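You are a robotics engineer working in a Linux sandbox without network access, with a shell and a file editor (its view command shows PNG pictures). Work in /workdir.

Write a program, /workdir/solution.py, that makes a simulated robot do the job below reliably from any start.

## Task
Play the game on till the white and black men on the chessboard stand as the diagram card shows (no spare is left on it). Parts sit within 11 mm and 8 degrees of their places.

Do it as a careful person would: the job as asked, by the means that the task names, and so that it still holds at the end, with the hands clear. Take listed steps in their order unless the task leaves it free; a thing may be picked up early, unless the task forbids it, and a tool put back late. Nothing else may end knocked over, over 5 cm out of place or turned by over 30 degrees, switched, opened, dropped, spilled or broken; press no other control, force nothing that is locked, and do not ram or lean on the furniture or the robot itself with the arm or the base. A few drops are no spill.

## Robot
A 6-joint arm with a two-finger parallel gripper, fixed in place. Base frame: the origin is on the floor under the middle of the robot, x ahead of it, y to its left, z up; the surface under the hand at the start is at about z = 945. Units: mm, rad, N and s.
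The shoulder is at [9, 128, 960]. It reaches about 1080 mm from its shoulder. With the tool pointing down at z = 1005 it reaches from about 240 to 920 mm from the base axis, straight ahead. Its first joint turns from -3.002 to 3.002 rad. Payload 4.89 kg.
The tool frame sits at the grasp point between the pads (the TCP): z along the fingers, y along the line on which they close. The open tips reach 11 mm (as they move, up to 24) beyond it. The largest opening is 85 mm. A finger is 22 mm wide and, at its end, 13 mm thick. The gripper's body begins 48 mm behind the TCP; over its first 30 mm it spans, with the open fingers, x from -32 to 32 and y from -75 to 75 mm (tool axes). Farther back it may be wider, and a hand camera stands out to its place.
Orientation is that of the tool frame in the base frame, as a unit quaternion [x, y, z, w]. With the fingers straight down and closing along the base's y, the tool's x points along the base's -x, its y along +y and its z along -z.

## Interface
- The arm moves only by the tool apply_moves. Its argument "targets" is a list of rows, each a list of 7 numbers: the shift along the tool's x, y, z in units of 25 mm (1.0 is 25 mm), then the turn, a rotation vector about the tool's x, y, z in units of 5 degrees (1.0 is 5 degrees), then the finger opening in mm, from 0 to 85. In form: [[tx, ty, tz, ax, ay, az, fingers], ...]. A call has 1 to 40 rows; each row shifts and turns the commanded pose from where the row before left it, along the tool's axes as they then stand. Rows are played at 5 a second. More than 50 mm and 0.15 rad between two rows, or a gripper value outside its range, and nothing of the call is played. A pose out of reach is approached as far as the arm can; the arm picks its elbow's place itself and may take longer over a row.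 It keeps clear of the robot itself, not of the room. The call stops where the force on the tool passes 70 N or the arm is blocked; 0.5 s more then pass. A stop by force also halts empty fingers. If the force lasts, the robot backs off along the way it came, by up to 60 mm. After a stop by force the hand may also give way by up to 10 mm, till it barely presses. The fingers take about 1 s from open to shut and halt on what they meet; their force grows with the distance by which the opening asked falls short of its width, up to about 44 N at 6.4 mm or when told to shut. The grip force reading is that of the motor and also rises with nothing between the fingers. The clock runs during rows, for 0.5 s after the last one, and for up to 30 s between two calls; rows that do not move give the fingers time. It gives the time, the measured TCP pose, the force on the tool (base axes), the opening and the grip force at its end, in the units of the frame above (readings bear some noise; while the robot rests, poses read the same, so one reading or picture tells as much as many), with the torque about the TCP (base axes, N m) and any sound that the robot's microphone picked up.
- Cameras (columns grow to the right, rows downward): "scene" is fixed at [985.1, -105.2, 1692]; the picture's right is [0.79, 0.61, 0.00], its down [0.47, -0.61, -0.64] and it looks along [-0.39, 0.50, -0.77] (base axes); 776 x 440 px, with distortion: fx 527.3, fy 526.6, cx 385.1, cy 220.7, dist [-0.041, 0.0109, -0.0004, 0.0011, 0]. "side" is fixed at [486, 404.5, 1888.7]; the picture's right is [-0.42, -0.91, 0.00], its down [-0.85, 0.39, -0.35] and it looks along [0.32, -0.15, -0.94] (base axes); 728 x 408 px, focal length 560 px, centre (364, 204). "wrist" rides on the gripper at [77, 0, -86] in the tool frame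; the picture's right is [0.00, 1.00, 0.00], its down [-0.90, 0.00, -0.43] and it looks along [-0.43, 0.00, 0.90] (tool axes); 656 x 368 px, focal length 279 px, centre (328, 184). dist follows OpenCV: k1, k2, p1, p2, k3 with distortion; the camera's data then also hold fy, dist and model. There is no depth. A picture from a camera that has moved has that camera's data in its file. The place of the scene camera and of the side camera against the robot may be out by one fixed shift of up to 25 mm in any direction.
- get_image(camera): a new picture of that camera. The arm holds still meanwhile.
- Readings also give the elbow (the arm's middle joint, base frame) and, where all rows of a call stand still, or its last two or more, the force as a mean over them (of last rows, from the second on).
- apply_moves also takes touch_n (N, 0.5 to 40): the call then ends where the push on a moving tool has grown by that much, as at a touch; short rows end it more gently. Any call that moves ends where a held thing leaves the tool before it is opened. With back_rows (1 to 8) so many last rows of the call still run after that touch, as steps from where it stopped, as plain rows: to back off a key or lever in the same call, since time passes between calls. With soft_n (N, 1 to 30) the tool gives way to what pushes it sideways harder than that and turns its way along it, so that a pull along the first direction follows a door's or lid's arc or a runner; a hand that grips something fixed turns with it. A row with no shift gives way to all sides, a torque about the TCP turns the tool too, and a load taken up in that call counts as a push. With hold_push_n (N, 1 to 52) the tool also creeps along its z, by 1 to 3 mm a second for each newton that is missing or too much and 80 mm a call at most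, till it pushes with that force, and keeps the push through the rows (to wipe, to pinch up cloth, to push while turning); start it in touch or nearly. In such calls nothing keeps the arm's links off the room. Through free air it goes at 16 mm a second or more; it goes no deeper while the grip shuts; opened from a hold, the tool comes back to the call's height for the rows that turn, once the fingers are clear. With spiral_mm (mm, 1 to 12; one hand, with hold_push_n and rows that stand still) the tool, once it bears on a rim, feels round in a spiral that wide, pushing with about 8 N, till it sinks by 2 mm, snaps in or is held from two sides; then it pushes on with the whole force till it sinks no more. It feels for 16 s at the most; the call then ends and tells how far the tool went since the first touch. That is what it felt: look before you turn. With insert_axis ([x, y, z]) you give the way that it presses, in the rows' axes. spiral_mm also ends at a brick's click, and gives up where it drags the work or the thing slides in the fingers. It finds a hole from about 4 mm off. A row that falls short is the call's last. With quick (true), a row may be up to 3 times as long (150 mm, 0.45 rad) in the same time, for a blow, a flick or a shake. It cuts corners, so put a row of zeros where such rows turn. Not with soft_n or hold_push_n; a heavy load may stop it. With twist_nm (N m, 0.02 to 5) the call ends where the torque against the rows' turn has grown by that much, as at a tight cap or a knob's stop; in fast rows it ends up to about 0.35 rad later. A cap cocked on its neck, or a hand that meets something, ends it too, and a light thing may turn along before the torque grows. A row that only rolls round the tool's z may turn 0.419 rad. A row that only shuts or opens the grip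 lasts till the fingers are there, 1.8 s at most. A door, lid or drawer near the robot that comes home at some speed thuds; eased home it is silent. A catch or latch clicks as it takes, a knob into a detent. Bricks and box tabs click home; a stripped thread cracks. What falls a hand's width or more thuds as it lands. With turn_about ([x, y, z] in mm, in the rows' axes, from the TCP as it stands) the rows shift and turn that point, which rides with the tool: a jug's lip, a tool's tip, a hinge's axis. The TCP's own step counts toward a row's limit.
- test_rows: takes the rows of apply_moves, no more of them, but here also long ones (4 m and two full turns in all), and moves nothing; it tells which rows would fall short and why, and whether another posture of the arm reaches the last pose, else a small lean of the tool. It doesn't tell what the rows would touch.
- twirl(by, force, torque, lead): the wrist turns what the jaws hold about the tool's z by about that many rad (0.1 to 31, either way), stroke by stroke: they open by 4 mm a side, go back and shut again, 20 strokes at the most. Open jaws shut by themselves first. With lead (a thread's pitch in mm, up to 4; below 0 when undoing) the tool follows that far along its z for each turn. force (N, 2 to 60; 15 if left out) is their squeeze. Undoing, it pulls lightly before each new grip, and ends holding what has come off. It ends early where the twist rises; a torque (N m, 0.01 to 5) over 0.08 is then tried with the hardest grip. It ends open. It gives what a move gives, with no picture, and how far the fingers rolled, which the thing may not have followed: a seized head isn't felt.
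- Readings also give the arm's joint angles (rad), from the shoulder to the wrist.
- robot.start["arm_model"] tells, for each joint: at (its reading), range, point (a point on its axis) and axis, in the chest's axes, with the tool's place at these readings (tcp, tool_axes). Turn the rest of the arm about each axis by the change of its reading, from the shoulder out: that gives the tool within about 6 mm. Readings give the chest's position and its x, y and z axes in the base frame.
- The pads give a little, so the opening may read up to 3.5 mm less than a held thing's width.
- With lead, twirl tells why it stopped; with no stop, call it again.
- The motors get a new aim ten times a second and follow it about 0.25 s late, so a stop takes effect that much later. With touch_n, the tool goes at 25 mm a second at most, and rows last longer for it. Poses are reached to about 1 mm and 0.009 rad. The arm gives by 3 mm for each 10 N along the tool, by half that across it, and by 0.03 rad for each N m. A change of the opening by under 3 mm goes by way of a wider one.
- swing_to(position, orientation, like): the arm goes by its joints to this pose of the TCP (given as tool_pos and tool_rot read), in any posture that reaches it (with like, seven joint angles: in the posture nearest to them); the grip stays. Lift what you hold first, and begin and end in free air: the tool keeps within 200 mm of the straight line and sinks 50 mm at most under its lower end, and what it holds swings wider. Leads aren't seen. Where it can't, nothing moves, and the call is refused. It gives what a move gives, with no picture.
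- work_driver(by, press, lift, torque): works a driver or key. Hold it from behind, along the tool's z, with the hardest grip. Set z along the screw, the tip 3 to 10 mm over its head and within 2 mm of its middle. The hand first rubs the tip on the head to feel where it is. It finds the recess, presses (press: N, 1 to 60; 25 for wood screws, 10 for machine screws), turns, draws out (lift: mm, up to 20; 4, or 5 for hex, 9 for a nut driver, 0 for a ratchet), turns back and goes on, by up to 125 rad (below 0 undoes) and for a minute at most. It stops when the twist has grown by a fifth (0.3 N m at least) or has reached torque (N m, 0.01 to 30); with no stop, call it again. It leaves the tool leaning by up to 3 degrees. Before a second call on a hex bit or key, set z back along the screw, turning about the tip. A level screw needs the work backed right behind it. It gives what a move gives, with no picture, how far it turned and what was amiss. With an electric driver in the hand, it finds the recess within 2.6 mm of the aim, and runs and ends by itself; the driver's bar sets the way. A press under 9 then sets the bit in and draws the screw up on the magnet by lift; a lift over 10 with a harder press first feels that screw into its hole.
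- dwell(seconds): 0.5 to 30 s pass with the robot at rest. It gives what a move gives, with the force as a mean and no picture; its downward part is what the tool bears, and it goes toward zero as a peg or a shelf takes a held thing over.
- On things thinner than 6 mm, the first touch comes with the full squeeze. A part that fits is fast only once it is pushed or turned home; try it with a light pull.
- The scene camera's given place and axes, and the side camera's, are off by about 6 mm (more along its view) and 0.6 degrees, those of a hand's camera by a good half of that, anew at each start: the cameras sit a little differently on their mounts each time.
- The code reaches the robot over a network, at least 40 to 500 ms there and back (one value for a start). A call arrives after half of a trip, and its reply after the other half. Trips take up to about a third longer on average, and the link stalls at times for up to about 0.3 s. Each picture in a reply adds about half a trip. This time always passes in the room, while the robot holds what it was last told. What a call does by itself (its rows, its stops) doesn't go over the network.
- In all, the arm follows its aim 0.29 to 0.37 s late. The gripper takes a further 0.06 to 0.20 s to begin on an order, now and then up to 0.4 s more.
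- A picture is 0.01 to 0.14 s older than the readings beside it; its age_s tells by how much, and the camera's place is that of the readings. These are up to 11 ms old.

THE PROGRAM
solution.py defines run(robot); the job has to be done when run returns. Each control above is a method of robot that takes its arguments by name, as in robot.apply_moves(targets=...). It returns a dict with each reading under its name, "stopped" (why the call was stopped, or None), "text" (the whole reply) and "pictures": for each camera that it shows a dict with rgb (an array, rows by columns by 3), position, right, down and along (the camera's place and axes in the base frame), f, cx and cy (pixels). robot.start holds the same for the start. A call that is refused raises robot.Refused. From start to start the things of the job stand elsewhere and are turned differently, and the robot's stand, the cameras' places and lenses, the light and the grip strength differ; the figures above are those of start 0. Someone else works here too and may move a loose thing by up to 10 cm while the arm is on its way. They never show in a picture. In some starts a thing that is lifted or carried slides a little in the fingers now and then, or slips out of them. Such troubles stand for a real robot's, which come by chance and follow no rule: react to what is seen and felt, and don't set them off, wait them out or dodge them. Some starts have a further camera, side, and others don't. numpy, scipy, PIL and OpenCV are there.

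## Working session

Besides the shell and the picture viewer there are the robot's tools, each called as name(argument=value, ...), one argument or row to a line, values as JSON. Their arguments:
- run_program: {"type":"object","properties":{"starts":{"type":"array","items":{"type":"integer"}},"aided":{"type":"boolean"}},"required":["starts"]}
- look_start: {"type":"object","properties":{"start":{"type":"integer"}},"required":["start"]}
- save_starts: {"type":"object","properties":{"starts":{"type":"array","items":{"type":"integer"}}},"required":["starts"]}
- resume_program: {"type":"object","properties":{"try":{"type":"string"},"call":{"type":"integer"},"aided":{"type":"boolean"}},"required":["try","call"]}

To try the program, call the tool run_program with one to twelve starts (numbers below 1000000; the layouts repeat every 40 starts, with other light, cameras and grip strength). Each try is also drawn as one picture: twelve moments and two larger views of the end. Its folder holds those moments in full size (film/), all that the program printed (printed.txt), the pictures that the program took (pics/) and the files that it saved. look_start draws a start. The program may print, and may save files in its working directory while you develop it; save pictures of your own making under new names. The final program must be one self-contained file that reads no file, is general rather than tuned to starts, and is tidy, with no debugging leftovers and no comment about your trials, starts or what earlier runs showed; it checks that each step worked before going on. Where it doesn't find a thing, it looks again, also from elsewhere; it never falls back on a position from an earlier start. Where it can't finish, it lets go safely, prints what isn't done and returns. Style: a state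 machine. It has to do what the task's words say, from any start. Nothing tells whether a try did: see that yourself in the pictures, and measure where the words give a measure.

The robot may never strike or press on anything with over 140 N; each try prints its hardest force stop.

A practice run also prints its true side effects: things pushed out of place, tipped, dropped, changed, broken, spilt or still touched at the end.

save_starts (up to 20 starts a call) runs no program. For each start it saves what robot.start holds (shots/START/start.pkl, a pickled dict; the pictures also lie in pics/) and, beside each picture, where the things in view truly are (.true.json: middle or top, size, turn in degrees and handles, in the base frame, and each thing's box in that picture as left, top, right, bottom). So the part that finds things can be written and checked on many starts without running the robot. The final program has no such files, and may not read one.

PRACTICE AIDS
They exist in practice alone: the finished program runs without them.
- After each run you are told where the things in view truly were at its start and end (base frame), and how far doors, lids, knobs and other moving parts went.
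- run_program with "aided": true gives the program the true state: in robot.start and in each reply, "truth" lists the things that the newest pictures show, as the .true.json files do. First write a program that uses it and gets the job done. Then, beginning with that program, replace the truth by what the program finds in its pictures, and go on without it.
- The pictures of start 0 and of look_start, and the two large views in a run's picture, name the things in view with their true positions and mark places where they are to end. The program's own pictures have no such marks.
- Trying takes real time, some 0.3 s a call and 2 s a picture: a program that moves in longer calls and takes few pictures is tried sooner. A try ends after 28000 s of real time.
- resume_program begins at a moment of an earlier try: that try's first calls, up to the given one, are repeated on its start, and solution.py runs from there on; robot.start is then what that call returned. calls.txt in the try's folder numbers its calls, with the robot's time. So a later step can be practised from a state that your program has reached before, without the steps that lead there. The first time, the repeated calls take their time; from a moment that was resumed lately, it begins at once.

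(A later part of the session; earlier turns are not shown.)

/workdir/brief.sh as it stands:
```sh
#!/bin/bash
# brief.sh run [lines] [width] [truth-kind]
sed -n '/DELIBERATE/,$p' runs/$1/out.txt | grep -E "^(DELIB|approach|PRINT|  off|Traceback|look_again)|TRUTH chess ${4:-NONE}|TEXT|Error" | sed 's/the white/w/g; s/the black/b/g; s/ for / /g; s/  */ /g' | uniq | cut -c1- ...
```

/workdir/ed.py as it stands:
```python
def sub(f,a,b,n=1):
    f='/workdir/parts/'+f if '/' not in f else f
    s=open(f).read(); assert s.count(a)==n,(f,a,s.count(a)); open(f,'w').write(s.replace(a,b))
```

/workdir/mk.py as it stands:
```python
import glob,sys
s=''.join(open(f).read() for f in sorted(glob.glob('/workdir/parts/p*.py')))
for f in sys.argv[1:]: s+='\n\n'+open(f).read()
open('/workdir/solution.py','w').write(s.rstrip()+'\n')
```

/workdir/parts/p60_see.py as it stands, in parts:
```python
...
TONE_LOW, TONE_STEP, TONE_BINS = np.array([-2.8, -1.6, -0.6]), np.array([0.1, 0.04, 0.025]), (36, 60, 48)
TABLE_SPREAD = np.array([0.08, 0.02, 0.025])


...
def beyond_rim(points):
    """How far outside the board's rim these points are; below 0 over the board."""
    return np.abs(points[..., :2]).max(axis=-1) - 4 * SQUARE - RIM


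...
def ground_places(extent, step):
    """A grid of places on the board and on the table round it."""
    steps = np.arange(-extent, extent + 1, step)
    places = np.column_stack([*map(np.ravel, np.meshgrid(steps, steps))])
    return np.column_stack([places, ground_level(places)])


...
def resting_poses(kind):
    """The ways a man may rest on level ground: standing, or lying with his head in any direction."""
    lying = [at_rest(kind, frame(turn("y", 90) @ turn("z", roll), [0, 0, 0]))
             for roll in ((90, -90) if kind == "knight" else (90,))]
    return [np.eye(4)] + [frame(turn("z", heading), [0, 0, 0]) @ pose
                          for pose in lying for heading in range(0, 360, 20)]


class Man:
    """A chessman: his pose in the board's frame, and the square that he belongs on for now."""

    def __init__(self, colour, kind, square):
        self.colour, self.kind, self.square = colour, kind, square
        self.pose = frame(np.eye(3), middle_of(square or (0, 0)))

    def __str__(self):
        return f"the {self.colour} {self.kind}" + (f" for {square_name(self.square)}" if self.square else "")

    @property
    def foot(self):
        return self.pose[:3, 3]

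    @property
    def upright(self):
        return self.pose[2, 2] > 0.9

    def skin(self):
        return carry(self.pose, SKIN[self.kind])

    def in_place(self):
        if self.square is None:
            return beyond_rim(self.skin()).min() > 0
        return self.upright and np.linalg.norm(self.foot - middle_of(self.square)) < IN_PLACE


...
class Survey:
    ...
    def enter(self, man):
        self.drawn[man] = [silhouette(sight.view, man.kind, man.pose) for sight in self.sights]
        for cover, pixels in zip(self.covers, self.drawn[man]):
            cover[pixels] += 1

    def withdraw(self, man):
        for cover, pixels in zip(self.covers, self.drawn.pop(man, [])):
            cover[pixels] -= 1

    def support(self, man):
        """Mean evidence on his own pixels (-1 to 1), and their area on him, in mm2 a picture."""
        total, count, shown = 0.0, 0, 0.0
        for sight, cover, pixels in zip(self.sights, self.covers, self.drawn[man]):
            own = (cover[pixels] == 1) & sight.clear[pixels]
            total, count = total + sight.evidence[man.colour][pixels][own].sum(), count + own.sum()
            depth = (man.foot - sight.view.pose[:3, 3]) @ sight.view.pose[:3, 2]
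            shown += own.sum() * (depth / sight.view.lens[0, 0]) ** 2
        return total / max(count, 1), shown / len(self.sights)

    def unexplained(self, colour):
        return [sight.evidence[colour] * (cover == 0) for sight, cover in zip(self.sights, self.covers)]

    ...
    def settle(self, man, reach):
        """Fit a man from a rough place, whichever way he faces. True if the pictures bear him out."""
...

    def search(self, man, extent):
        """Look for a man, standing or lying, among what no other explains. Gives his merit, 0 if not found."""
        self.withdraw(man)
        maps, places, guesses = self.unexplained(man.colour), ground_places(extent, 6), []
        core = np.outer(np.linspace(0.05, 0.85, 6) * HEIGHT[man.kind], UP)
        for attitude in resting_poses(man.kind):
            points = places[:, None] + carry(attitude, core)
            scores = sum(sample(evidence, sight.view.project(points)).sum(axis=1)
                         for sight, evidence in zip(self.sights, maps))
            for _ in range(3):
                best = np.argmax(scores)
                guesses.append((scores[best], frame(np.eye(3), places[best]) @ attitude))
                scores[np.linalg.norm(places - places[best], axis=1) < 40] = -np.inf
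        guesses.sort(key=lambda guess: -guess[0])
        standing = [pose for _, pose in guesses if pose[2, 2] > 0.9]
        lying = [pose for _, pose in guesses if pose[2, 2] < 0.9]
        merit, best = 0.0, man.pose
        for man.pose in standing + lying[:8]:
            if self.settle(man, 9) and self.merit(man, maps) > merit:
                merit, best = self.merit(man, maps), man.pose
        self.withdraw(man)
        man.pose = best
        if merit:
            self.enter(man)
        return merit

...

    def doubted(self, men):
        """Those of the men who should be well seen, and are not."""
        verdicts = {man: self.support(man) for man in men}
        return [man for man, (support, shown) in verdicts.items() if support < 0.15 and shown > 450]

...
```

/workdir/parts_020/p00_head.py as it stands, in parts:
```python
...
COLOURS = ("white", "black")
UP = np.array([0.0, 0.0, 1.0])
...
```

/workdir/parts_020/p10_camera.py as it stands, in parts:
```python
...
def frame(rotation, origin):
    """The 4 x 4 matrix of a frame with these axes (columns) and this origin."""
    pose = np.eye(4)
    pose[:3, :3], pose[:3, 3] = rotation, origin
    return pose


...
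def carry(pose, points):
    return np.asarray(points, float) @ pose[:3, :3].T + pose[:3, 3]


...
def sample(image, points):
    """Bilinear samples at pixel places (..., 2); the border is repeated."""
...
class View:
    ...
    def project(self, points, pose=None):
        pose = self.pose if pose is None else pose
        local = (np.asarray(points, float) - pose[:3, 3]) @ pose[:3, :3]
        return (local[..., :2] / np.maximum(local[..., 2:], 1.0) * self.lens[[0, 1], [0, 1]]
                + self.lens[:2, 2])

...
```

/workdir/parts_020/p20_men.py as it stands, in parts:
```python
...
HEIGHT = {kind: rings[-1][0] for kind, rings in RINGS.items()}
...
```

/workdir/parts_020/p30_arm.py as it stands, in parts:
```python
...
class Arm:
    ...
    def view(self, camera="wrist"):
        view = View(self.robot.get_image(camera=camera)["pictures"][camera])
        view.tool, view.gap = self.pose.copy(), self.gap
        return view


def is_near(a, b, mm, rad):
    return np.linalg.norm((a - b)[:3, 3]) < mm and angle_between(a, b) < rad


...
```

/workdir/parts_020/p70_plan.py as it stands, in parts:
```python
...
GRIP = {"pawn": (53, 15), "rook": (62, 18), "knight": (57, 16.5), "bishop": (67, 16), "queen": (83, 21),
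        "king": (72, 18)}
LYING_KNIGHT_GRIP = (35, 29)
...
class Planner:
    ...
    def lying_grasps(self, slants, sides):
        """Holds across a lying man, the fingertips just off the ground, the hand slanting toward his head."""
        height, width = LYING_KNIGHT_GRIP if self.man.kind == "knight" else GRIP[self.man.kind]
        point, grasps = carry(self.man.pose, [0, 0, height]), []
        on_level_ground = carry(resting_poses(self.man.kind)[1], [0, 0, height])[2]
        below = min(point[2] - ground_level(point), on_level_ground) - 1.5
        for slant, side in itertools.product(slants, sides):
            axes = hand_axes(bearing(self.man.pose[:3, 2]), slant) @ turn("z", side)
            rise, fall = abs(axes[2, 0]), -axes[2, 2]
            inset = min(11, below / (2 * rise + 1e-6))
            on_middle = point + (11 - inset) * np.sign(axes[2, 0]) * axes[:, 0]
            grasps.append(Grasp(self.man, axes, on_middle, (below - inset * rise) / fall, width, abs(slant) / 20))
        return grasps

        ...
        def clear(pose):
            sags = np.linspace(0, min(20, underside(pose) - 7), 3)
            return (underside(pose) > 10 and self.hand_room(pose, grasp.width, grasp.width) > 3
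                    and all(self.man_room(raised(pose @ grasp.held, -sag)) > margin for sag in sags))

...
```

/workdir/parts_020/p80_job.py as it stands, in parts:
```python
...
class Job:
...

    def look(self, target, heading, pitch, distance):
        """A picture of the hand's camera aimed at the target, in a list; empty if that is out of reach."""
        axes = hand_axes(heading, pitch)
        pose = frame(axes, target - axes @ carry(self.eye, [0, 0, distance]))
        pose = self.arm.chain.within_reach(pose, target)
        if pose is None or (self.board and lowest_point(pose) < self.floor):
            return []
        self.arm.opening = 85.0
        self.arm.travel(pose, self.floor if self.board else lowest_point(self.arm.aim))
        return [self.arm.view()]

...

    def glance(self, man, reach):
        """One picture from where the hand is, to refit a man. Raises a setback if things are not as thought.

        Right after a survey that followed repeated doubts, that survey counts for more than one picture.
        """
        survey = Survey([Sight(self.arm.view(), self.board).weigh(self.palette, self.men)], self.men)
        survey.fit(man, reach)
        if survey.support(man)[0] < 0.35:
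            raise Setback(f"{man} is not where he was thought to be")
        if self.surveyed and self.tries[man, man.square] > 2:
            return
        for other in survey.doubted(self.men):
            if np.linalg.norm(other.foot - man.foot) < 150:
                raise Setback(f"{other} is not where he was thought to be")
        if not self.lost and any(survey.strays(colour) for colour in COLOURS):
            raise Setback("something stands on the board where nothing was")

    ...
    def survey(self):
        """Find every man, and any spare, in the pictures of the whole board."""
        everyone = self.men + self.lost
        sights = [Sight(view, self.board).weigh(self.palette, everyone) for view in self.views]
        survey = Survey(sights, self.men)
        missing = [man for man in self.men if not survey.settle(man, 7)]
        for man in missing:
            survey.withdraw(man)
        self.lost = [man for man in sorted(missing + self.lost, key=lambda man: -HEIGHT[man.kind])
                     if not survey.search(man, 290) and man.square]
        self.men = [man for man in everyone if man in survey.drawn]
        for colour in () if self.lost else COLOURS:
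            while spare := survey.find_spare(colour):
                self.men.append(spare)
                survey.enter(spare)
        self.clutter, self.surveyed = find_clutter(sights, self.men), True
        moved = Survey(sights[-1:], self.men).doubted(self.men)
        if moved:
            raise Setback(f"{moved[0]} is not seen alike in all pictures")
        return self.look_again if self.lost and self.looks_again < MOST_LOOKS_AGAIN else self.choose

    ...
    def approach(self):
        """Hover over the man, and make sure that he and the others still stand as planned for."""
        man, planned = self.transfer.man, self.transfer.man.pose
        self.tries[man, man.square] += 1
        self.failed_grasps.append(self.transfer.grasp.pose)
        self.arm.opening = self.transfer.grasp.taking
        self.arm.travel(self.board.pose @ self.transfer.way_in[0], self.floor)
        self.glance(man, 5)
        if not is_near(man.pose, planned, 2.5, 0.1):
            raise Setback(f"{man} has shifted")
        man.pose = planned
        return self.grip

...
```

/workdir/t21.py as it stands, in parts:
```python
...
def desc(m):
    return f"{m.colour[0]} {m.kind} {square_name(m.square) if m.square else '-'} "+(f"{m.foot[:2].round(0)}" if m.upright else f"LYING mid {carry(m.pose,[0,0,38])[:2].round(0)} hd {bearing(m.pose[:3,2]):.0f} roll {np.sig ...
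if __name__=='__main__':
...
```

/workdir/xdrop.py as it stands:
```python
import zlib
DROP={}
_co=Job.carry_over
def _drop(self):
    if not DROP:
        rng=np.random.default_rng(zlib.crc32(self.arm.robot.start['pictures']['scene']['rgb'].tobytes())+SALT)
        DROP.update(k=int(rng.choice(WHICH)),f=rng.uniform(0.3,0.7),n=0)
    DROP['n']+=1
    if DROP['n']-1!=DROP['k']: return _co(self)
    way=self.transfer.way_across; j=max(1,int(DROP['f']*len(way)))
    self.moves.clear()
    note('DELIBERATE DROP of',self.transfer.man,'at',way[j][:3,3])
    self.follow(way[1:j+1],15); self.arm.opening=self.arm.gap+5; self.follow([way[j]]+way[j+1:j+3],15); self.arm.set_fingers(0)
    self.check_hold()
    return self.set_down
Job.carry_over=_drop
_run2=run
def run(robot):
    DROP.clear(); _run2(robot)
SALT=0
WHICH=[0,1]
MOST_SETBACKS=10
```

View /workdir/v/ov.png

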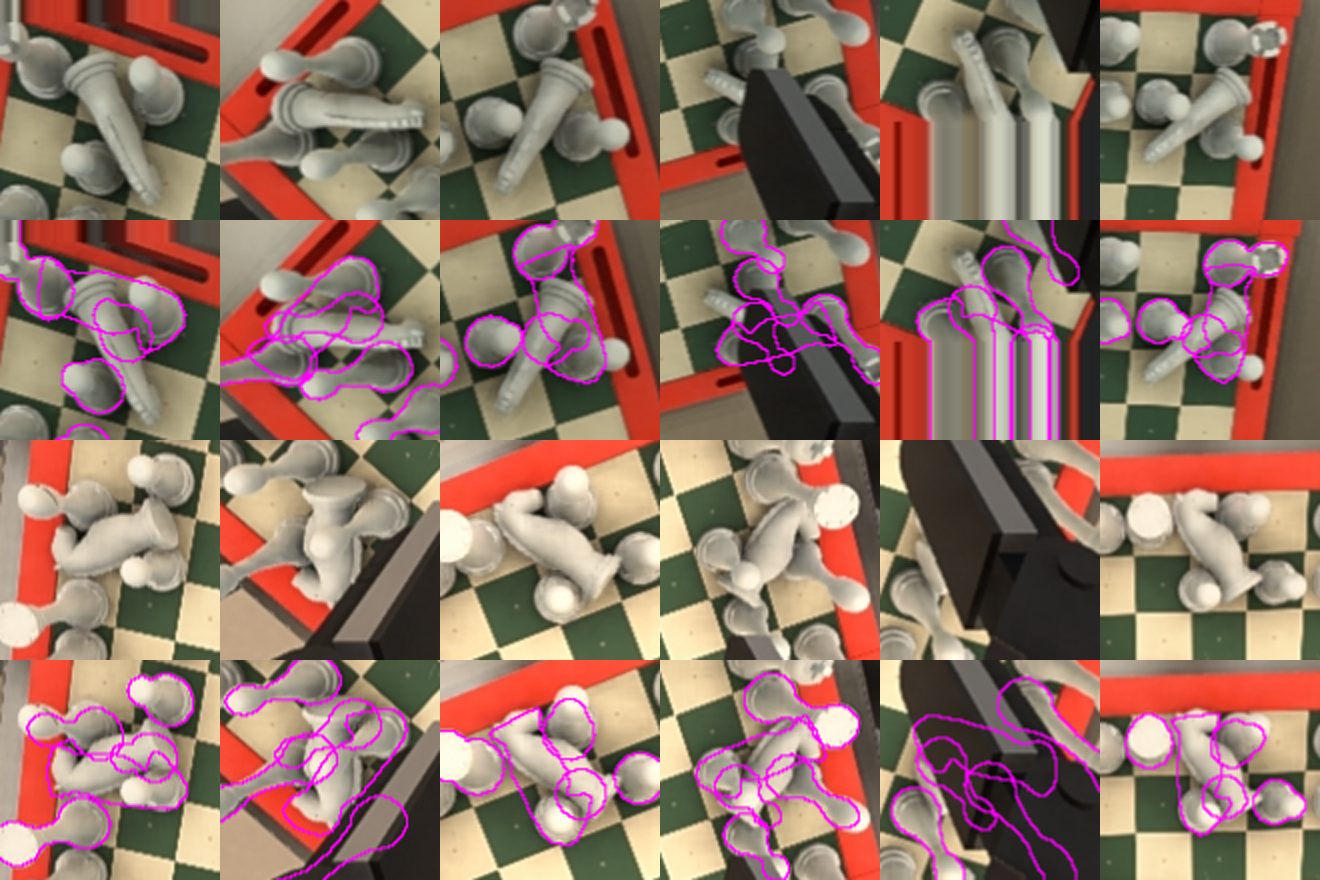

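```bash
cd /workdir && python - <<'E'
s=open('parts/p60_see.py').read()
a=s.index("    def search(self, man, extent):"); b=s.index("    def doubted(self, men):")
s=s[:a]+'''    def guesses(self, man, extent):
        """Rough poses for a man, standing or lying, among what no other explains."""
        maps, places, guesses = self.unexplained(man.colour), ground_places(extent, 6), []
        core = np.outer(np.linspace(0.05, 0.85, 6) * HEIGHT[man.kind], UP)
        for attitude in resting_poses(man.kind):
            points = places[:, None] + carry(attitude, core)
            scores = sum(sample(evidence, sight.view.project(points)).sum(axis=1)
                         for sight, evidence in zip(self.sights, maps))
            for _ in range(3):
                best = np.argmax(scores)
                guesses.append((scores[best], frame(np.eye(3), places[best]) @ attitude))
                scores[np.linalg.norm(places - places[best], axis=1) < 40] = -np.inf
        poses = [pose for _, pose in sorted(guesses, key=lambda guess: -guess[0])]
        return [pose for pose in poses if pose[2, 2] > 0.9] + [pose for pose in poses if pose[2, 2] < 0.9][:NG]

    def arrange(self, poses):
        """Make the survey show just these men, in these poses."""
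        for man in [man for man in self.drawn if poses.get(man) is not man.pose]:
            self.withdraw(man)
        for man in [man for man in poses if man not in self.drawn]:
            man.pose = poses[man]
            self.enter(man)

    def search(self, man, extent):
        """Look for a man, and refit those next to him. Gives his merit, 0 if he is not found."""
        self.withdraw(man)
        before, explained = {other: other.pose for other in self.drawn}, self.explained()
        merit, best = 0.0, before
        for pose in self.guesses(man, extent):
            self.arrange({**before, man: pose})
            found, skin = self.settle(man, 9), cKDTree(man.skin())
            near = [other for other in before if skin.query(other.foot + 15 * UP)[0] < 30]
            if found and near:
                found = all([self.settle(other, 18) for other in near] + [self.settle(man, 9)])
            gain = self.explained() - explained - self.overflow(man)
            if found and gain > merit:
                merit, best = gain, {other: other.pose for other in self.drawn}
        self.arrange(best)
        return merit

    def explained(self):
        """All the evidence that the men cover."""
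        return sum(np.maximum(*sight.evidence.values())[cover > 0].sum()
                   for sight, cover in zip(self.sights, self.covers))

    def overflow(self, man):
        """The evidence that goes on, unexplained, beyond his outline."""
        total = 0.0
        for evidence, pixels in zip(self.unexplained(man.colour), self.drawn[man]):
            inside = np.zeros(evidence.shape, np.uint8)
            inside[pixels] = 1
            total += np.maximum(evidence[cv2.dilate(inside, np.ones((11, 11))) > 0], 0).sum()
        return total

'''+s[b:]
s=s.replace("TABLE_SPREAD = ","NG = 16\nTABLE_SPREAD = ",1)
old='''        return total / max(count, 1), shown / len(self.sights)
'''
new='''        allowance = 0.35 * (man.colour == "white" and beyond_rim(man.foot) > 0)
        return total / max(count, 1) + allowance, shown / len(self.sights)
'''
assert old in s; s=s.replace(old,new)
old='''        """Mean evidence on his own pixels (-1 to 1), and their area on him, in mm2 a picture."""
'''
new='''        """Mean evidence on his own pixels (-1 to 1), and their area on him, in mm2 a picture.

        Less is asked of a white man on the table, since he takes on much of its colour.
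        """
'''
assert old in s; s=s.replace(old,new)
open('parts/p60_see.py','w').write(s)
E
(python t21.py 019_start2:0 019_start4:0 019_start5:0 019_start6:3,0 > /tmp/a.txt 2>&1 &  python t21.py 019_start1:0,2 019_start7:0,2 019_start6:2 > /tmp/b.txt 2>&1; wait); cat /tmp/a.txt /tmp/b.txt | cut -c1-330
```

```text
019_start2 0 6 16s ['w bishop c1 [ -70. -141.]', 'w pawn c2 [-45. -94.]', 'w queen d1 [ -11. -138.]', 'w knight c3 LYING mid [ -53. -125.] hd -57 roll -1'] lost []  | TRUE  [ -53.9 -125.2 9.8] yaw 172.0 tilt 98 [949.0, 999.0]
019_start4 0 6 14s ['b rook h8 [138. 142.]', 'b knight f6 LYING mid [133. 125.] hd -7 roll 1'] lost []  | TRUE None
019_start5 0 6 10s ['w pawn a2 [-112.  -87.]', 'w knight c3 LYING mid [-138.  -97.] hd 95 roll -1'] lost []  | TRUE  [-114.8 -84.5 14.1] yaw 73.0 tilt 86 [955.0, 1001.0]
019_start6 3 6 9s ['w knight c3 LYING mid [147. 185.] hd -95 roll 1'] lost []  | TRUE  [-229.5 1.9 20.3] yaw 61.0 tilt 0 [945.0, 1022.0]
019_start6 0 6 9s ['w knight c3 LYING mid [-123.    7.] hd 110 roll 1'] lost []  | TRUE  [-125.5 6.5 8.8] yaw 155.0 tilt 98 [953.0, 993.0]
019_start1 0 6 16s ['w knight c3 LYING mid [-94.  15.] hd 110 roll 1'] lost []  | TRUE  [-96.4 15.3 10.4] yaw 153.0 tilt 98 [949.0, 999.0]
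019_start1 2 6 8s ['b pawn c5 [132.   1.]', 'w knight c3 LYING mid [-266.   -2.] hd -177 roll 1'] lost []  | TRUE  [-266.5 -2.8 -7.7] yaw -137.0 tilt 98 [931.0, 981.0]
019_start7 0 6 11s ['w pawn a2 [-138.  -91.]', 'w knight c3 LYING mid [-166. -101.] hd 160 roll 1'] lost []  | TRUE  [-166.1 -103.7 10.9] yaw -154.0 tilt 97 [951.0, 997.0]
019_start7 2 6 8s ['w rook a1 [-141. -141.]', 'w pawn a2 [131.  -0.]', 'w knight c3 LYING mid [-251.   29.] hd 180 roll 1'] lost []  | TRUE  [-248.8 26. -8.4] yaw -135.0 tilt 98 [935.0, 975.0]
019_start6 2 6 4s ['w knight c3 [-229.    1.]'] lost []  | TRUE  [-229.5 1.9 20.3] yaw 61.0 tilt 0 [945.0, 1022.0]
```

```bash
cd /workdir && python - <<'E'
from ed import sub
sub('p60_see.py','''        """All the evidence that the men cover."""
        return sum(np.maximum(*sight.evidence.values())[cover > 0].sum()
                   for sight, cover in zip(self.sights, self.covers))
''','''        """All the evidence that the men cover. Where they overlap, the one who fits best counts."""
        total = 0.0
        for k, sight in enumerate(self.sights):
            best = np.full(sight.clear.shape, -1.0)
            for man, drawn in self.drawn.items():
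                best[drawn[k]] = np.maximum(best[drawn[k]], sight.evidence[man.colour][drawn[k]])
            total += best[self.covers[k] > 0].sum()
        return total
''')
sub('p60_see.py','((90, -90) if kind','((90, -90, 0) if kind')
sub('p70_plan.py','''        height, width = LYING_KNIGHT_GRIP if self.man.kind == "knight" else GRIP[self.man.kind]
''','''        on_flank = self.man.kind == "knight" and abs(self.man.pose[2, 1]) > 0.7
        height, width = LYING_KNIGHT_GRIP if on_flank else GRIP[self.man.kind]
''')
E
sed -i 's/roll {np.sign(m.pose\[2,1\]):.0f}/roll {m.pose[2,1]:.0f}/' t21.py
(python t21.py 019_start2:0 019_start4:0 019_start5:0,1 019_start6:3,0 > /tmp/a.txt 2>&1 &  python t21.py 019_start1:0,2 019_start7:0,2 019_start6:2 > /tmp/b.txt 2>&1; wait); cat /tmp/a.txt /tmp/b.txt | cut -c1-330
```

```text
019_start2 0 6 17s ['w bishop c1 [ -70. -141.]', 'w pawn c2 [-45. -94.]', 'w queen d1 [ -11. -138.]', 'w knight c3 LYING mid [ -53. -125.] hd -57 roll -1'] lost []  | TRUE  [ -53.9 -125.2 9.8] yaw 172.0 tilt 98 [949.0, 999.0]
019_start4 0 6 15s ['b rook h8 [138. 142.]', 'b knight f6 LYING mid [133. 124.] hd -5 roll 1'] lost []  | TRUE None
019_start5 0 6 10s ['w pawn a2 [-142.  -75.]', 'w knight c3 LYING mid [-114.  -86.] hd 43 roll 0'] lost []  | TRUE  [-114.8 -84.5 14.1] yaw 73.0 tilt 86 [955.0, 1001.0]
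019_start5 1 8 4s ['w pawn a2 [-115.  -87.]', 'w knight c3 LYING mid [-138.  -97.] hd 95 roll -1'] lost []  | TRUE  [-114.8 -84.5 14.1] yaw 73.0 tilt 86 [955.0, 1001.0]
019_start6 3 6 8s ['w knight c3 [-230.    0.]'] lost []  | TRUE  [-229.5 1.9 20.3] yaw 61.0 tilt 0 [945.0, 1022.0]
019_start6 0 6 8s ['w knight c3 LYING mid [-123.    7.] hd 110 roll 1'] lost []  | TRUE  [-125.5 6.5 8.8] yaw 155.0 tilt 98 [953.0, 993.0]
019_start1 0 6 16s ['w knight c3 LYING mid [-94.  15.] hd 110 roll 1'] lost []  | TRUE  [-96.4 15.3 10.4] yaw 153.0 tilt 98 [949.0, 999.0]
019_start1 2 6 10s ['b pawn c5 [132.   1.]', 'w knight c3 LYING mid [-266.   -1.] hd 180 roll 1'] lost []  | TRUE  [-266.5 -2.8 -7.7] yaw -137.0 tilt 98 [931.0, 981.0]
019_start7 0 6 12s ['w pawn a2 [-138.  -91.]', 'w knight c3 LYING mid [-166. -101.] hd 160 roll 1'] lost []  | TRUE  [-166.1 -103.7 10.9] yaw -154.0 tilt 97 [951.0, 997.0]
019_start7 2 6 9s ['w rook a1 [-141. -141.]', 'w pawn a2 [131.  -0.]', 'w knight c3 LYING mid [-251.   29.] hd 180 roll 1'] lost []  | TRUE  [-248.8 26. -8.4] yaw -135.0 tilt 98 [935.0, 975.0]
019_start6 2 6 3s ['w knight c3 [-229.    1.]'] lost []  | TRUE  [-229.5 1.9 20.3] yaw 61.0 tilt 0 [945.0, 1022.0]
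```

```bash
cd /workdir && python - <<'E'
from ed import sub
sub('p60_see.py','NG = 16\n','')
sub('p60_see.py','[:NG]','[:16]')
sub('p60_see.py','for pose in self.guesses(man, extent):','for pose in [man.pose] + self.guesses(man, extent):')
sub('p80_job.py','''        missing = [man for man in self.men if not survey.settle(man, 7)]
''','''        missing = [man for man in self.men if not (man.upright and survey.settle(man, 7))]
''')
sub('p80_job.py','''        for colour in () if self.lost else COLOURS:
''','''        for colour in COLOURS if self.all_standing else ():
''')
sub('p80_job.py','''        if not self.lost and any(survey.strays''','''        if self.all_standing and any(survey.strays''')
sub('p80_job.py','''    def look(self, target,''','''    @property
    def all_standing(self):
        return not self.lost and all(man.upright for man in self.men)

    def look(self, target,''')
E
(python t21.py 019_start2:1 019_start4:1,3 019_start5:1 > /tmp/a.txt 2>&1 &  python t21.py 019_start1:1 019_start7:1 019_start6:1 015_start1003:0,1 > /tmp/b.txt 2>&1; wait); cat /tmp/a.txt /tmp/b.txt | cut -c1-330; python t17.py runs/015_start100* 2>&1 | cut -c1-100
```

```text
019_start2 1 8 17s ['w bishop c1 [ -70. -140.]', 'w pawn c2 [ -66. -103.]', 'w queen d1 [ -12. -138.]', 'w knight c3 LYING mid [ -45. -121.] hd -88 roll 1'] lost []  | TRUE  [ -53.9 -125.2 9.8] yaw 172.0 tilt 98 [949.0, 999.0]
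019_start4 1 8 11s ['b pawn h7 [131.  11.]', 'b rook h8 [-133.  -13.]', 'b knight f6 LYING mid [137. 129.] hd -25 roll -1'] lost []  | TRUE None
019_start4 3 8 14s ['b pawn h7 [132.  12.]', 'b rook h8 [-132.  -13.]', 'b knight f6 LYING mid [136. 129.] hd -25 roll -1'] lost []  | TRUE None
019_start5 1 8 21s ['w pawn a2 [-112.  -87.]', 'w knight c3 LYING mid [-139.  -97.] hd 95 roll -1'] lost []  | TRUE  [-114.8 -84.5 14.1] yaw 73.0 tilt 86 [955.0, 1001.0]
019_start1 1 8 10s ['b pawn c5 [132.   1.]', 'w knight c3 LYING mid [-266.   -2.] hd -177 roll 1'] lost []  | TRUE  [-266.5 -2.8 -7.7] yaw -137.0 tilt 98 [931.0, 981.0]
019_start7 1 8 9s ['w rook a1 [-141. -141.]', 'w pawn a2 [132.   0.]', 'w knight c3 LYING mid [-250.   28.] hd 180 roll 1'] lost []  | TRUE  [-248.8 26. -8.4] yaw -135.0 tilt 98 [935.0, 975.0]
019_start6 1 8 12s ['w knight c3 LYING mid [-268.  -15.] hd -177 roll 1'] lost []  | TRUE  [-267.3 -17. -8.4] yaw -132.0 tilt 98 [935.0, 975.0]
015_start1003 0 6 4s [] lost []  | TRUE None
015_start1003 W0 blob [0 0] sup 0.44 W0.3 blob [0 0] sup 0.42
015_start1005 W0 blob [0 0] sup 0.31 W0.3 blob [0 0] sup 0.30
015_start1007 W0 blob [0 0] sup 0.32 W0.3 blob [0 0] sup 0.31
015_start1008 W0 blob [0 0] sup 0.33 W0.3 blob [0 0] sup 0.32
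015_start1009 W0 blob [0 0] sup 0.35 W0.3 blob [0 0] sup 0.33
```

```bash
cd /workdir && python mk.py xlog.py xdrop.py
```

```text
(no output)
```

run_program(
  starts=[1,2,4,5,6,7],
  aided=true,
)

```text
start 1: the program ran to its end; ended at 446 s after 135 calls; force stops 0; side effects: none; picture: runs/021_start1/film.png
truly, at the start (base frame, mm): chess rook middle [481.0, 113.0, 999.0], turned -163.0 degrees; chess knight middle [508.0, 88.0, 1001.0], turned 105.0 degrees; chess bishop middle [539.0, 58.0, 1002.0], turned 136.0 degrees; chess queen middle [566.0, 32.0, 1006.0], turned -141.0 degrees; chess king middle [594.0, 6.0, 1011.0], turned -92.0 degrees; chess bishop middle [622.0, -22.0, 1002.0], turned 36.0 degrees; chess rook middle [678.0, -76.0, 999.0], turned -115.0 degrees; chess pawn middle [509.0, 143.0, 993.0], turned -119.0 degrees; chess pawn middle [538.0, 113.0, 993.0], turned 139.0 degrees; chess pawn middle [565.0, 87.0, 993.0], turned -47.0 degrees; chess pawn middle [651.0, 4.0, 993.0], turned 146.0 degrees; chess pawn middle [677.0, -22.0, 993.0], turned 45.0 degrees; chess pawn middle [706.0, -49.0, 993.0], turned -180.0 degrees; chess knight middle [678.0, 33.0, 1001.0], turned 15.0 degrees; chess pawn middle [649.0, 116.0, 993.0], turned -71.0 degrees; chess pawn middle [676.0, 88.0, 993.0], turned 13.0 degrees
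truly, at the end (base frame, mm): chess rook middle [481.0, 113.0, 999.0], turned -163.0 degrees; chess knight middle [593.0, 114.0, 1001.0], turned -119.0 degrees; chess bishop middle [539.0, 58.0, 1002.0], turned 136.0 degrees; chess queen middle [566.0, 32.0, 1006.0], turned -141.0 degrees; chess king middle [594.0, 6.0, 1011.0], turned -92.0 degrees; chess bishop middle [622.0, -22.0, 1002.0], turned 36.0 degrees; chess rook middle [678.0, -76.0, 999.0], turned -115.0 degrees; chess pawn middle [509.0, 143.0, 993.0], turned -119.0 degrees; chess pawn middle [538.0, 113.0, 993.0], turned 139.0 degrees; chess pawn middle [564.0, 83.0, 993.0], turned -49.0 degrees; chess pawn middle [651.0, 4.0, 993.0], turned 146.0 degrees; chess pawn middle [677.0, -22.0, 993.0], turned 45.0 degrees; chess pawn middle [706.0, -49.0, 993.0], turned -180.0 degrees; chess knight middle [678.0, 33.0, 1001.0], turned 15.0 degrees; chess pawn middle [649.0, 116.0, 993.0], turned -71.0 degrees; chess pawn middle [676.0, 88.0, 993.0], turned 13.0 degrees
Setback: the white knight for c3 is not in the fingers as he should be.
Setback: the white knight for c3 has shifted.

start 2: the program ran to its end; ended at 1330 s after 363 calls; force stops 0; side effects: white bishop c on the floor; picture: runs/021_start2/film.png
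truly, at the start (base frame, mm): chess rook middle [446.0, 219.0, 999.0], turned -163.0 degrees; chess knight middle [473.0, 194.0, 1001.0], turned 105.0 degrees; chess bishop middle [503.0, 164.0, 1002.0], turned 136.0 degrees; chess queen middle [530.0, 139.0, 1006.0], turned -141.0 degrees; chess king middle [558.0, 112.0, 1011.0], turned -92.0 degrees; chess bishop middle [587.0, 84.0, 1002.0], turned 36.0 degrees; chess rook middle [643.0, 30.0, 999.0], turned -115.0 degrees; chess pawn middle [474.0, 249.0, 993.0], turned -119.0 degrees; chess pawn middle [502.0, 219.0, 993.0], turned 139.0 degrees; chess pawn middle [530.0, 193.0, 993.0], turned -47.0 degrees; chess pawn middle [616.0, 110.0, 993.0], turned 146.0 degrees; chess pawn middle [641.0, 84.0, 993.0], turned 45.0 degrees; chess pawn middle [670.0, 57.0, 993.0], turned -180.0 degrees; chess knight middle [643.0, 139.0, 1001.0], turned 15.0 degrees; chess pawn middle [613.0, 222.0, 993.0], turned -71.0 degrees; chess pawn middle [641.0, 194.0, 993.0], turned 13.0 degrees
truly, at the end (base frame, mm): chess rook middle [446.0, 219.0, 999.0], turned -163.0 degrees; chess knight middle [555.0, 220.0, 1001.0], turned -128.0 degrees; chess bishop middle [192.0, -187.0, 11.0], turned 96.0 degrees; chess queen middle [734.0, 131.0, 1006.0], turned -144.0 degrees; chess king middle [558.0, 112.0, 1011.0], turned -92.0 degrees; chess bishop middle [587.0, 84.0, 1002.0], turned 36.0 degrees; chess rook middle [643.0, 30.0, 999.0], turned -115.0 degrees; chess pawn middle [474.0, 249.0, 993.0], turned -119.0 degrees; chess pawn middle [500.0, 222.0, 993.0], turned 137.0 degrees; chess pawn middle [503.0, 164.0, 993.0], turned 24.0 degrees; chess pawn middle [616.0, 110.0, 993.0], turned 146.0 degrees; chess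 pawn middle [641.0, 84.0, 993.0], turned 45.0 degrees; chess pawn middle [670.0, 57.0, 993.0], turned -180.0 degrees; chess knight middle [643.0, 139.0, 1001.0], turned 15.0 degrees; chess pawn middle [613.0, 222.0, 993.0], turned -71.0 degrees; chess pawn middle [641.0, 194.0, 993.0], turned 13.0 degrees
Setback: the white knight for c3 is not in the fingers as he should be.
Setback: the white pawn for c2 has shifted.
Setback: the white pawn for c2 has shifted.
Setback: the white pawn for c2 has shifted.
Setback: the white pawn for c2 has shifted.
Setback: the white pawn for c2 has shifted.
Setback: the white pawn for c2 has shifted.
Setback: the white pawn for c2 has shifted.
Setback: the white pawn for c2 has shifted.
Not done: the white queen for d1 is not in his place; the white pawn for c2 is not in his place.

start 4: the program ran to its end; ended at 694 s after 207 calls; force stops 0; side effects: none; picture: runs/021_start4/film.png
truly, at the start (base frame, mm): chess rook middle [517.0, 149.0, 999.0], turned -163.0 degrees; chess knight middle [543.0, 124.0, 1001.0], turned 105.0 degrees; chess bishop middle [574.0, 94.0, 1002.0], turned 136.0 degrees; chess queen middle [601.0, 68.0, 1006.0], turned -141.0 degrees; chess king middle [629.0, 42.0, 1011.0], turned -92.0 degrees; chess bishop middle [658.0, 13.0, 1002.0], turned 36.0 degrees; chess rook middle [713.0, -41.0, 999.0], turned -115.0 degrees; chess pawn middle [544.0, 178.0, 993.0], turned -119.0 degrees; chess pawn middle [573.0, 149.0, 993.0], turned 139.0 degrees; chess pawn middle [601.0, 122.0, 993.0], turned -47.0 degrees; chess pawn middle [686.0, 40.0, 993.0], turned 146.0 degrees; chess pawn middle [712.0, 14.0, 993.0], turned 45.0 degrees; chess pawn middle [741.0, -13.0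, 993.0], turned -180.0 degrees; chess knight middle [714.0, 69.0, 1001.0], turned 15.0 degrees; chess pawn middle [684.0, 152.0, 993.0], turned -71.0 degrees; chess pawn middle [711.0, 123.0, 993.0], turned 13.0 degrees
truly, at the end (base frame, mm): chess rook middle [517.0, 149.0, 999.0], turned -163.0 degrees; chess knight middle [543.0, 124.0, 1001.0], turned 105.0 degrees; chess bishop middle [574.0, 94.0, 1002.0], turned 136.0 degrees; chess queen middle [601.0, 68.0, 1006.0], turned -141.0 degrees; chess king middle [629.0, 42.0, 1011.0], turned -92.0 degrees; chess bishop middle [658.0, 13.0, 1002.0], turned 36.0 degrees; chess rook middle [713.0, -41.0, 999.0], turned -115.0 degrees; chess pawn middle [544.0, 178.0, 993.0], turned -119.0 degrees; chess pawn middle [573.0, 149.0, 993.0], turned 139.0 degrees; chess pawn middle [601.0, 122.0, 993.0], turned -47.0 degrees; chess pawn middle [686.0, 40.0, 993.0], turned 146.0 degrees; chess pawn middle [712.0, 14.0, 993.0], turned 45.0 degrees; chess pawn middle [741.0, -13.0, 993.0], turned -180.0 degrees; chess knight middle [714.0, 69.0, 1001.0], turned 15.0 degrees; chess pawn middle [684.0, 152.0, 993.0], turned -71.0 degrees; chess pawn middle [711.0, 123.0, 993.0], turned 13.0 degrees
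Setback: the black knight for f6 is not in the fingers as he should be.
Setback: the black knight for f6 is not where he was thought to be.
Setback: the black knight for f6 is not where he was thought to be.
Setback: the black knight for f6 is not where he was thought to be.
Setback: the black knight for f6 is not in the fingers as he should be.
Setback: the arm was held up on its way (None).
Setback: the black knight for f6 has shifted.
Setback: the black knight for f6 has shifted.
Setback: the black knight for f6 is not where he was thought to be.
Setback: the black knight for f6 has shifted.
Not done: the black knight for f6 is not in his place.

start 5: the program ran to its end; ended at 461 s after 144 calls; force stops 0; side effects: none; picture: runs/021_start5/film.png
truly, at the start (base frame, mm): chess rook middle [517.0, 290.0, 999.0], turned -163.0 degrees; chess knight middle [543.0, 265.0, 1001.0], turned 105.0 degrees; chess bishop middle [574.0, 235.0, 1002.0], turned 136.0 degrees; chess queen middle [601.0, 210.0, 1006.0], turned -141.0 degrees; chess king middle [629.0, 183.0, 1011.0], turned -92.0 degrees; chess bishop middle [658.0, 155.0, 1002.0], turned 36.0 degrees; chess rook middle [713.0, 101.0, 999.0], turned -115.0 degrees; chess pawn middle [544.0, 320.0, 993.0], turned -119.0 degrees; chess pawn middle [573.0, 290.0, 993.0], turned 139.0 degrees; chess pawn middle [601.0, 264.0, 993.0], turned -47.0 degrees; chess pawn middle [686.0, 181.0, 993.0], turned 146.0 degrees; chess pawn middle [712.0, 155.0, 993.0], turned 45.0 degrees; chess pawn middle [741.0, 128.0, 993.0], turned -180.0 degrees; chess knight middle [714.0, 210.0, 1001.0], turned 15.0 degrees; chess pawn middle [684.0, 293.0, 993.0], turned -71.0 degrees; chess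 pawn middle [711.0, 265.0, 993.0], turned 13.0 degrees
truly, at the end (base frame, mm): chess rook middle [517.0, 290.0, 999.0], turned -163.0 degrees; chess knight middle [630.0, 295.0, 1001.0], turned 62.0 degrees; chess bishop middle [574.0, 235.0, 1002.0], turned 136.0 degrees; chess queen middle [601.0, 210.0, 1006.0], turned -141.0 degrees; chess king middle [629.0, 183.0, 1011.0], turned -92.0 degrees; chess bishop middle [658.0, 155.0, 1002.0], turned 36.0 degrees; chess rook middle [713.0, 101.0, 999.0], turned -115.0 degrees; chess pawn middle [544.0, 320.0, 993.0], turned -119.0 degrees; chess pawn middle [573.0, 290.0, 993.0], turned 139.0 degrees; chess pawn middle [601.0, 264.0, 993.0], turned -47.0 degrees; chess pawn middle [686.0, 181.0, 993.0], turned 146.0 degrees; chess pawn middle [712.0, 155.0, 993.0], turned 45.0 degrees; chess pawn middle [741.0, 128.0, 993.0], turned -180.0 degrees; chess knight middle [714.0, 210.0, 1001.0], turned 15.0 degrees; chess pawn middle [684.0, 293.0, 993.0], turned -71.0 degrees; chess pawn middle [711.0, 265.0, 993.0], turned 13.0 degrees
Setback: the white knight for c3 is not in the fingers as he should be.
Setback: the white knight for c3 has shifted.

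start 6: the program ran to its end; ended at 931 s after 260 calls; force stops 0; side effects: none; picture: runs/021_start6/film.png
truly, at the start (base frame, mm): chess rook middle [517.0, 290.0, 999.0], turned -163.0 degrees; chess knight middle [543.0, 265.0, 1001.0], turned 105.0 degrees; chess bishop middle [574.0, 235.0, 1002.0], turned 136.0 degrees; chess queen middle [601.0, 210.0, 1006.0], turned -141.0 degrees; chess king middle [629.0, 183.0, 1011.0], turned -92.0 degrees; chess bishop middle [658.0, 155.0, 1002.0], turned 36.0 degrees; chess rook middle [713.0, 101.0, 999.0], turned -115.0 degrees; chess pawn middle [544.0, 320.0, 993.0], turned -119.0 degrees; chess pawn middle [573.0, 290.0, 993.0], turned 139.0 degrees; chess pawn middle [601.0, 264.0, 993.0], turned -47.0 degrees; chess pawn middle [686.0, 181.0, 993.0], turned 146.0 degrees; chess pawn middle [712.0, 155.0, 993.0], turned 45.0 degrees; chess pawn middle [741.0, 128.0, 993.0], turned -180.0 degrees; chess knight middle [714.0, 210.0, 1001.0], turned 15.0 degrees; chess pawn middle [684.0, 293.0, 993.0], turned -71.0 degrees; chess pawn middle [711.0, 265.0, 993.0], turned 13.0 degrees
truly, at the end (base frame, mm): chess rook middle [517.0, 290.0, 999.0], turned -163.0 degrees; chess knight middle [628.0, 293.0, 1001.0], turned 45.0 degrees; chess bishop middle [574.0, 235.0, 1002.0], turned 136.0 degrees; chess queen middle [601.0, 210.0, 1006.0], turned -141.0 degrees; chess king middle [629.0, 183.0, 1011.0], turned -92.0 degrees; chess bishop middle [658.0, 155.0, 1002.0], turned 36.0 degrees; chess rook middle [713.0, 101.0, 999.0], turned -115.0 degrees; chess pawn middle [544.0, 320.0, 993.0], turned -119.0 degrees; chess pawn middle [573.0, 292.0, 993.0], turned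 161.0 degrees; chess pawn middle [602.0, 268.0, 993.0], turned -43.0 degrees; chess pawn middle [686.0, 181.0, 993.0], turned 146.0 degrees; chess pawn middle [712.0, 155.0, 993.0], turned 45.0 degrees; chess pawn middle [741.0, 128.0, 993.0], turned -180.0 degrees; chess knight middle [714.0, 210.0, 1001.0], turned 15.0 degrees; chess pawn middle [683.0, 294.0, 993.0], turned -72.0 degrees; chess pawn middle [711.0, 265.0, 993.0], turned 13.0 degrees
Setback: the white knight for c3 is not in the fingers as he should be.
Setback: the white pawn for b2 is not where he was thought to be.

start 7: the program ran to its end; ended at 816 s after 225 calls; force stops 0; side effects: none; picture: runs/021_start7/film.png
truly, at the start (base frame, mm): chess rook middle [517.0, 219.0, 999.0], turned -163.0 degrees; chess knight middle [543.0, 195.0, 1001.0], turned 105.0 degrees; chess bishop middle [574.0, 165.0, 1002.0], turned 136.0 degrees; chess queen middle [601.0, 139.0, 1006.0], turned -141.0 degrees; chess king middle [629.0, 112.0, 1011.0], turned -92.0 degrees; chess bishop middle [658.0, 84.0, 1002.0], turned 36.0 degrees; chess rook middle [713.0, 30.0, 999.0], turned -115.0 degrees; chess pawn middle [544.0, 249.0, 993.0], turned -119.0 degrees; chess pawn middle [573.0, 220.0, 993.0], turned 139.0 degrees; chess pawn middle [601.0, 193.0, 993.0], turned -47.0 degrees; chess pawn middle [686.0, 111.0, 993.0], turned 146.0 degrees; chess pawn middle [712.0, 85.0, 993.0], turned 45.0 degrees; chess pawn middle [741.0, 57.0, 993.0], turned -180.0 degrees; chess knight middle [714.0, 139.0, 1001.0], turned 15.0 degrees; chess pawn middle [684.0, 222.0, 993.0], turned -71.0 degrees; chess pawn middle [711.0, 194.0, 993.0], turned 13.0 degrees
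truly, at the end (base frame, mm): chess rook middle [516.0, 220.0, 999.0], turned -163.0 degrees; chess knight middle [537.0, 261.0, 975.0], turned -149.0 degrees; chess bishop middle [574.0, 165.0, 1002.0], turned 136.0 degrees; chess queen middle [601.0, 139.0, 1006.0], turned -141.0 degrees; chess king middle [629.0, 112.0, 1011.0], turned -92.0 degrees; chess bishop middle [658.0, 84.0, 1002.0], turned 36.0 degrees; chess rook middle [713.0, 30.0, 999.0], turned -115.0 degrees; chess pawn middle [504.0, 313.0, 956.0], turned -26.0 degrees; chess pawn middle [573.0, 219.0, 993.0], turned 139.0 degrees; chess pawn middle [601.0, 193.0, 993.0], turned -47.0 degrees; chess pawn middle [686.0, 111.0, 993.0], turned 146.0 degrees; chess pawn middle [712.0, 85.0, 993.0], turned 45.0 degrees; chess pawn middle [741.0, 57.0, 993.0], turned -180.0 degrees; chess knight middle [714.0, 139.0, 1001.0], turned 15.0 degrees; chess pawn middle [684.0, 222.0, 993.0], turned -71.0 degrees; chess pawn middle [711.0, 194.0, 993.0], turned 13.0 degrees
Setback: the white knight for c3 is not in the fingers as he should be.
Setback: the white pawn for a2 is not in the fingers as he should be.
Setback: the white knight for c3 has shifted.
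Setback: the white knight for c3 has shifted.
Setback: the white knight for c3 has shifted.
Setback: the white knight for c3 has shifted.
Setback: the white knight for c3 has shifted.
Setback: the white knight for c3 has shifted.
Not done: the white pawn for a2 is not in his place; the white knight for c3 is not in his place.
```

```bash
cd /workdir && ./brief.sh 021_start2 16 230; echo; ./brief.sh 021_start4 34 170; echo; ./brief.sh 021_start7 16 230
```

```text
DELIBERATE DROP of w knight c3 at [ -83.3 -107.8 150.4]
 TEXT time: 98.9
PRINT Setback: w knight c3 is not in the fingers as he should be.
 off ['w pawn b2 [-106.5 -94.5 0. ]', 'w bishop c1 [-53. -78.5 0. ]', 'w pawn c2 [-158.1 266. -2.9] lying -115', 'w knight c3 [ -88.3 -128.5 15.5] lying -37'] lost []
approach w pawn b2 from [-106.5 -94.5 0. ] up 1.0 to [-97.6 -97.6 0. ] up 1.0
approach w pawn c2 from [-158.1 266. -2.9] up -0.1 to [-228. 0. -2.9] up -0.1
PRINT Setback: w pawn c2 has shifted.
 off ['w bishop c1 [-53. -78.5 0. ]', 'w knight c3 [ -88.3 -127.9 15.5] lying -37'] lost ['w pawn c2']
look_again 
 off ['w bishop c1 [-53. -78.5 0. ]', 'w knight c3 [ -89. -127.8 15.5] lying -37', 'w pawn c2 [-131.4 270.8 -2.9] lying -79'] lost []
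approach w pawn c2 from [-131.4 270.8 -2.9] up -0.1 to [-228. 24. -2.9] up -0.1
PRINT Setback: w pawn c2 has shifted.
 off ['w bishop c1 [-53. -78.5 0. ]', 'w knight c3 [ -89. -127.8 15.5] lying -37', 'w pawn c2 [-163.1 268.5 -2.9] lying -108'] lost []
approach w pawn c2 from [-163.1 268.5 -2.9] up -0.1 to [-228. 0. -2.9] up -0.1
PRINT Setback: w pawn c2 has shifted.
 off ['w bishop c1 [-53. -78.5 0. ]', 'w knight c3 [ -88.3 -127.9 15.5] lying -37', 'w pawn c2 [-163.6 267.5 -2.9] lying -108'] lost []

DELIBERATE DROP of b knight f6 at [ 84.6 119.6 150.4]
PRINT Setback: b knight f6 is not in the fingers as he should be.
 off ['b pawn g7 [107.3 79.3 15.1] lying -70', 'b bishop f8 [ 57.4 140.8 0. ]', 'b knight f6 [102.8 147.8 0. ]'] lost []
approach b pawn g7 from [107.3 79.3 15.1] up -0.1 to [-228. 0. -2.9] up -0.1
PRINT Setback: b knight f6 is not where he was thought to be.
 off ['b pawn g7 [107.5 79.3 15.1] lying -70', 'b bishop f8 [ 57.4 140.8 0. ]', 'b knight f6 [103.4 149.6 0. ]'] lost []
approach b pawn g7 from [107.5 79.3 15.1] up -0.1 to [-228. 0. -2.9] up -0.1
PRINT Setback: b knight f6 is not where he was thought to be.
 off ['b pawn g7 [107.3 79.3 15.1] lying -70', 'b bishop f8 [ 57.4 140.8 0. ]', 'b knight f6 [103.4 149.6 0. ]'] lost []
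approach b knight f6 from [103.4 149.6 0. ] up 1.0 to [58.6 58.6 0. ] up 1.0
PRINT Setback: b knight f6 is not where he was thought to be.
 off ['b pawn g7 [107.2 79. 15.1] lying -70', 'b bishop f8 [ 57.4 140.8 0. ]', 'b knight f6 [102.7 149.3 0. ]'] lost []
approach b pawn g7 from [107.2 79. 15.1] up -0.1 to [-228. 0. -2.9] up -0.1
 off ['b pawn g7 [-227.3 2. -2.9] lying -177', 'b bishop f8 [ 57.4 140.8 0. ]', 'b knight f6 [102.7 149.3 0. ]'] lost []
approach b knight f6 from [102.7 149.3 0. ] up 1.0 to [58.6 58.6 0. ] up 1.0
PRINT Setback: b knight f6 is not in the fingers as he should be.
PRINT Setback: the arm was held up on its way (None).
 off ['b pawn g7 [-227.3 2. -2.9] lying -177', 'b bishop f8 [ 56.2 139.6 0. ]', 'b knight f6 [102.7 149.3 0. ]'] lost []
approach b pawn g7 from [-227.3 2. -2.9] up -0.1 to [-228. 0. -18.] up 1.0
approach b knight f6 from [102.7 149.3 0. ] up 1.0 to [58.6 58.6 0. ] up 1.0
PRINT Setback: b knight f6 has shifted.
 off ['b pawn g7 [-226.6 -0.1 -18. ]', 'b bishop f8 [ 56.2 139.6 0. ]', 'b knight f6 [103.6 149.7 0. ]'] lost []
approach b pawn g7 from [-226.6 -0.1 -18. ] up 1.0 to [97.6 97.6 0. ] up 1.0
approach b knight f6 from [103.6 149.7 0. ] up 1.0 to [58.6 58.6 0. ] up 1.0
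PRINT Setback: b knight f6 has shifted.
 off ['b pawn g7 [ 97.6 101.6 0. ]', 'b bishop f8 [ 56.2 139.6 0. ]', 'b knight f6 [102.9 150. 0. ]'] lost []
approach b knight f6 from [102.9 150. 0. ] up 1.0 to [58.6 58.6 0. ] up 1.0
PRINT Setback: b knight f6 is not where he was thought to be.
 off ['b pawn g7 [ 97.6 101.6 0. ]', 'b bishop f8 [ 56.2 139.6 0. ]', 'b knight f6 [102.3 149.3 0. ]'] lost []
approach b knight f6 from [102.3 149.3 0. ] up 1.0 to [58.6 58.6 0. ] up 1.0
PRINT Setback: b knight f6 has shifted.
PRINT Not done: b knight f6 is not in his place.

DELIBERATE DROP of w knight c3 at [ -98.8 -137.3 150.4]
PRINT Setback: w knight c3 is not in the fingers as he should be.
 off ['w pawn a2 [-142. -95.4 0. ]', 'w knight c3 [-204.1 -95. -6.2] lying 15'] lost []
approach w pawn a2 from [-142. -95.4 0. ] up 1.0 to [-136.7 -97.6 0. ] up 1.0
PRINT Setback: w pawn a2 is not in the fingers as he should be.
 off ['w pawn a2 [-127. -98.7 0. ]', 'w knight c3 [-207.6 -94.9 -4. ] lying 7'] lost []
look_again 
 off ['w pawn a2 [-125.8 -98.7 0. ]', 'w knight c3 [-207.7 -93.9 -0.7] lying 5'] lost []
approach w knight c3 from [-207.7 -93.9 -0.7] up 0.3 to [-227.5 71.8 -2.5] up -0.1
PRINT Setback: w knight c3 has shifted.
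 off ['w pawn a2 [-125.8 -99.9 0. ]', 'w knight c3 [-207.7 -93.9 -0.7] lying 5'] lost []
approach w knight c3 from [-207.7 -93.9 -0.7] up 0.3 to [-227.5 71.8 -2.5] up -0.1
PRINT Setback: w knight c3 has shifted.
 off ['w pawn a2 [-126.4 -98.7 0. ]', 'w knight c3 [-207.5 -95.3 -3. ] lying 8'] lost []
look_again 
 off ['w pawn a2 [-125.3 -98.7 0. ]', 'w knight c3 [-207.7 -93.9 -0.7] lying 5'] lost []
```

```bash
cd /workdir && python - <<'E'
from ed import sub
sub('p60_see.py','''(man.colour == "white" and beyond_rim(man.foot) > 0)''','''(man.colour == "white" and man.upright and beyond_rim(man.foot) > 0)''')
sub('p60_see.py','''Less is asked of a white man on the table, since''','''Less is asked of a white man who stands on the table, since''')
sub('p80_job.py','''    def glance(self, man, reach):
        """One picture from where the hand is, to refit a man. Raises a setback if things are not as thought.

        Right after a survey that followed repeated doubts, that survey counts for more than one picture.
        """
''','''    def doubts_answered(self, man):
        """Whether repeated doubts about him have just led to a survey. It counts for more than one picture."""
        return self.surveyed and self.tries[man, man.square] > 2

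    def glance(self, man, reach):
        """One picture from where the hand is, to refit a man. Raises a setback if things are not as thought."""
''')
sub('p80_job.py','''        if self.surveyed and self.tries[man, man.square] > 2:
            return
''','''        if self.doubts_answered(man):
            return
''')
sub('p80_job.py','''        if not is_near(man.pose, planned, 2.5, 0.1):
''','''        if not is_near(man.pose, planned, 2.5, 0.1) and not self.doubts_answered(man):
''')
E
python mk.py xlog.py; rm -f runs/013_*/log.pkl runs/016_*/log.pkl runs/017_*/log.pkl runs/020_*/log.pkl; df -h . | tail -1
```

```text
/dev/vda        252G  4.3G   77G   6% /
```

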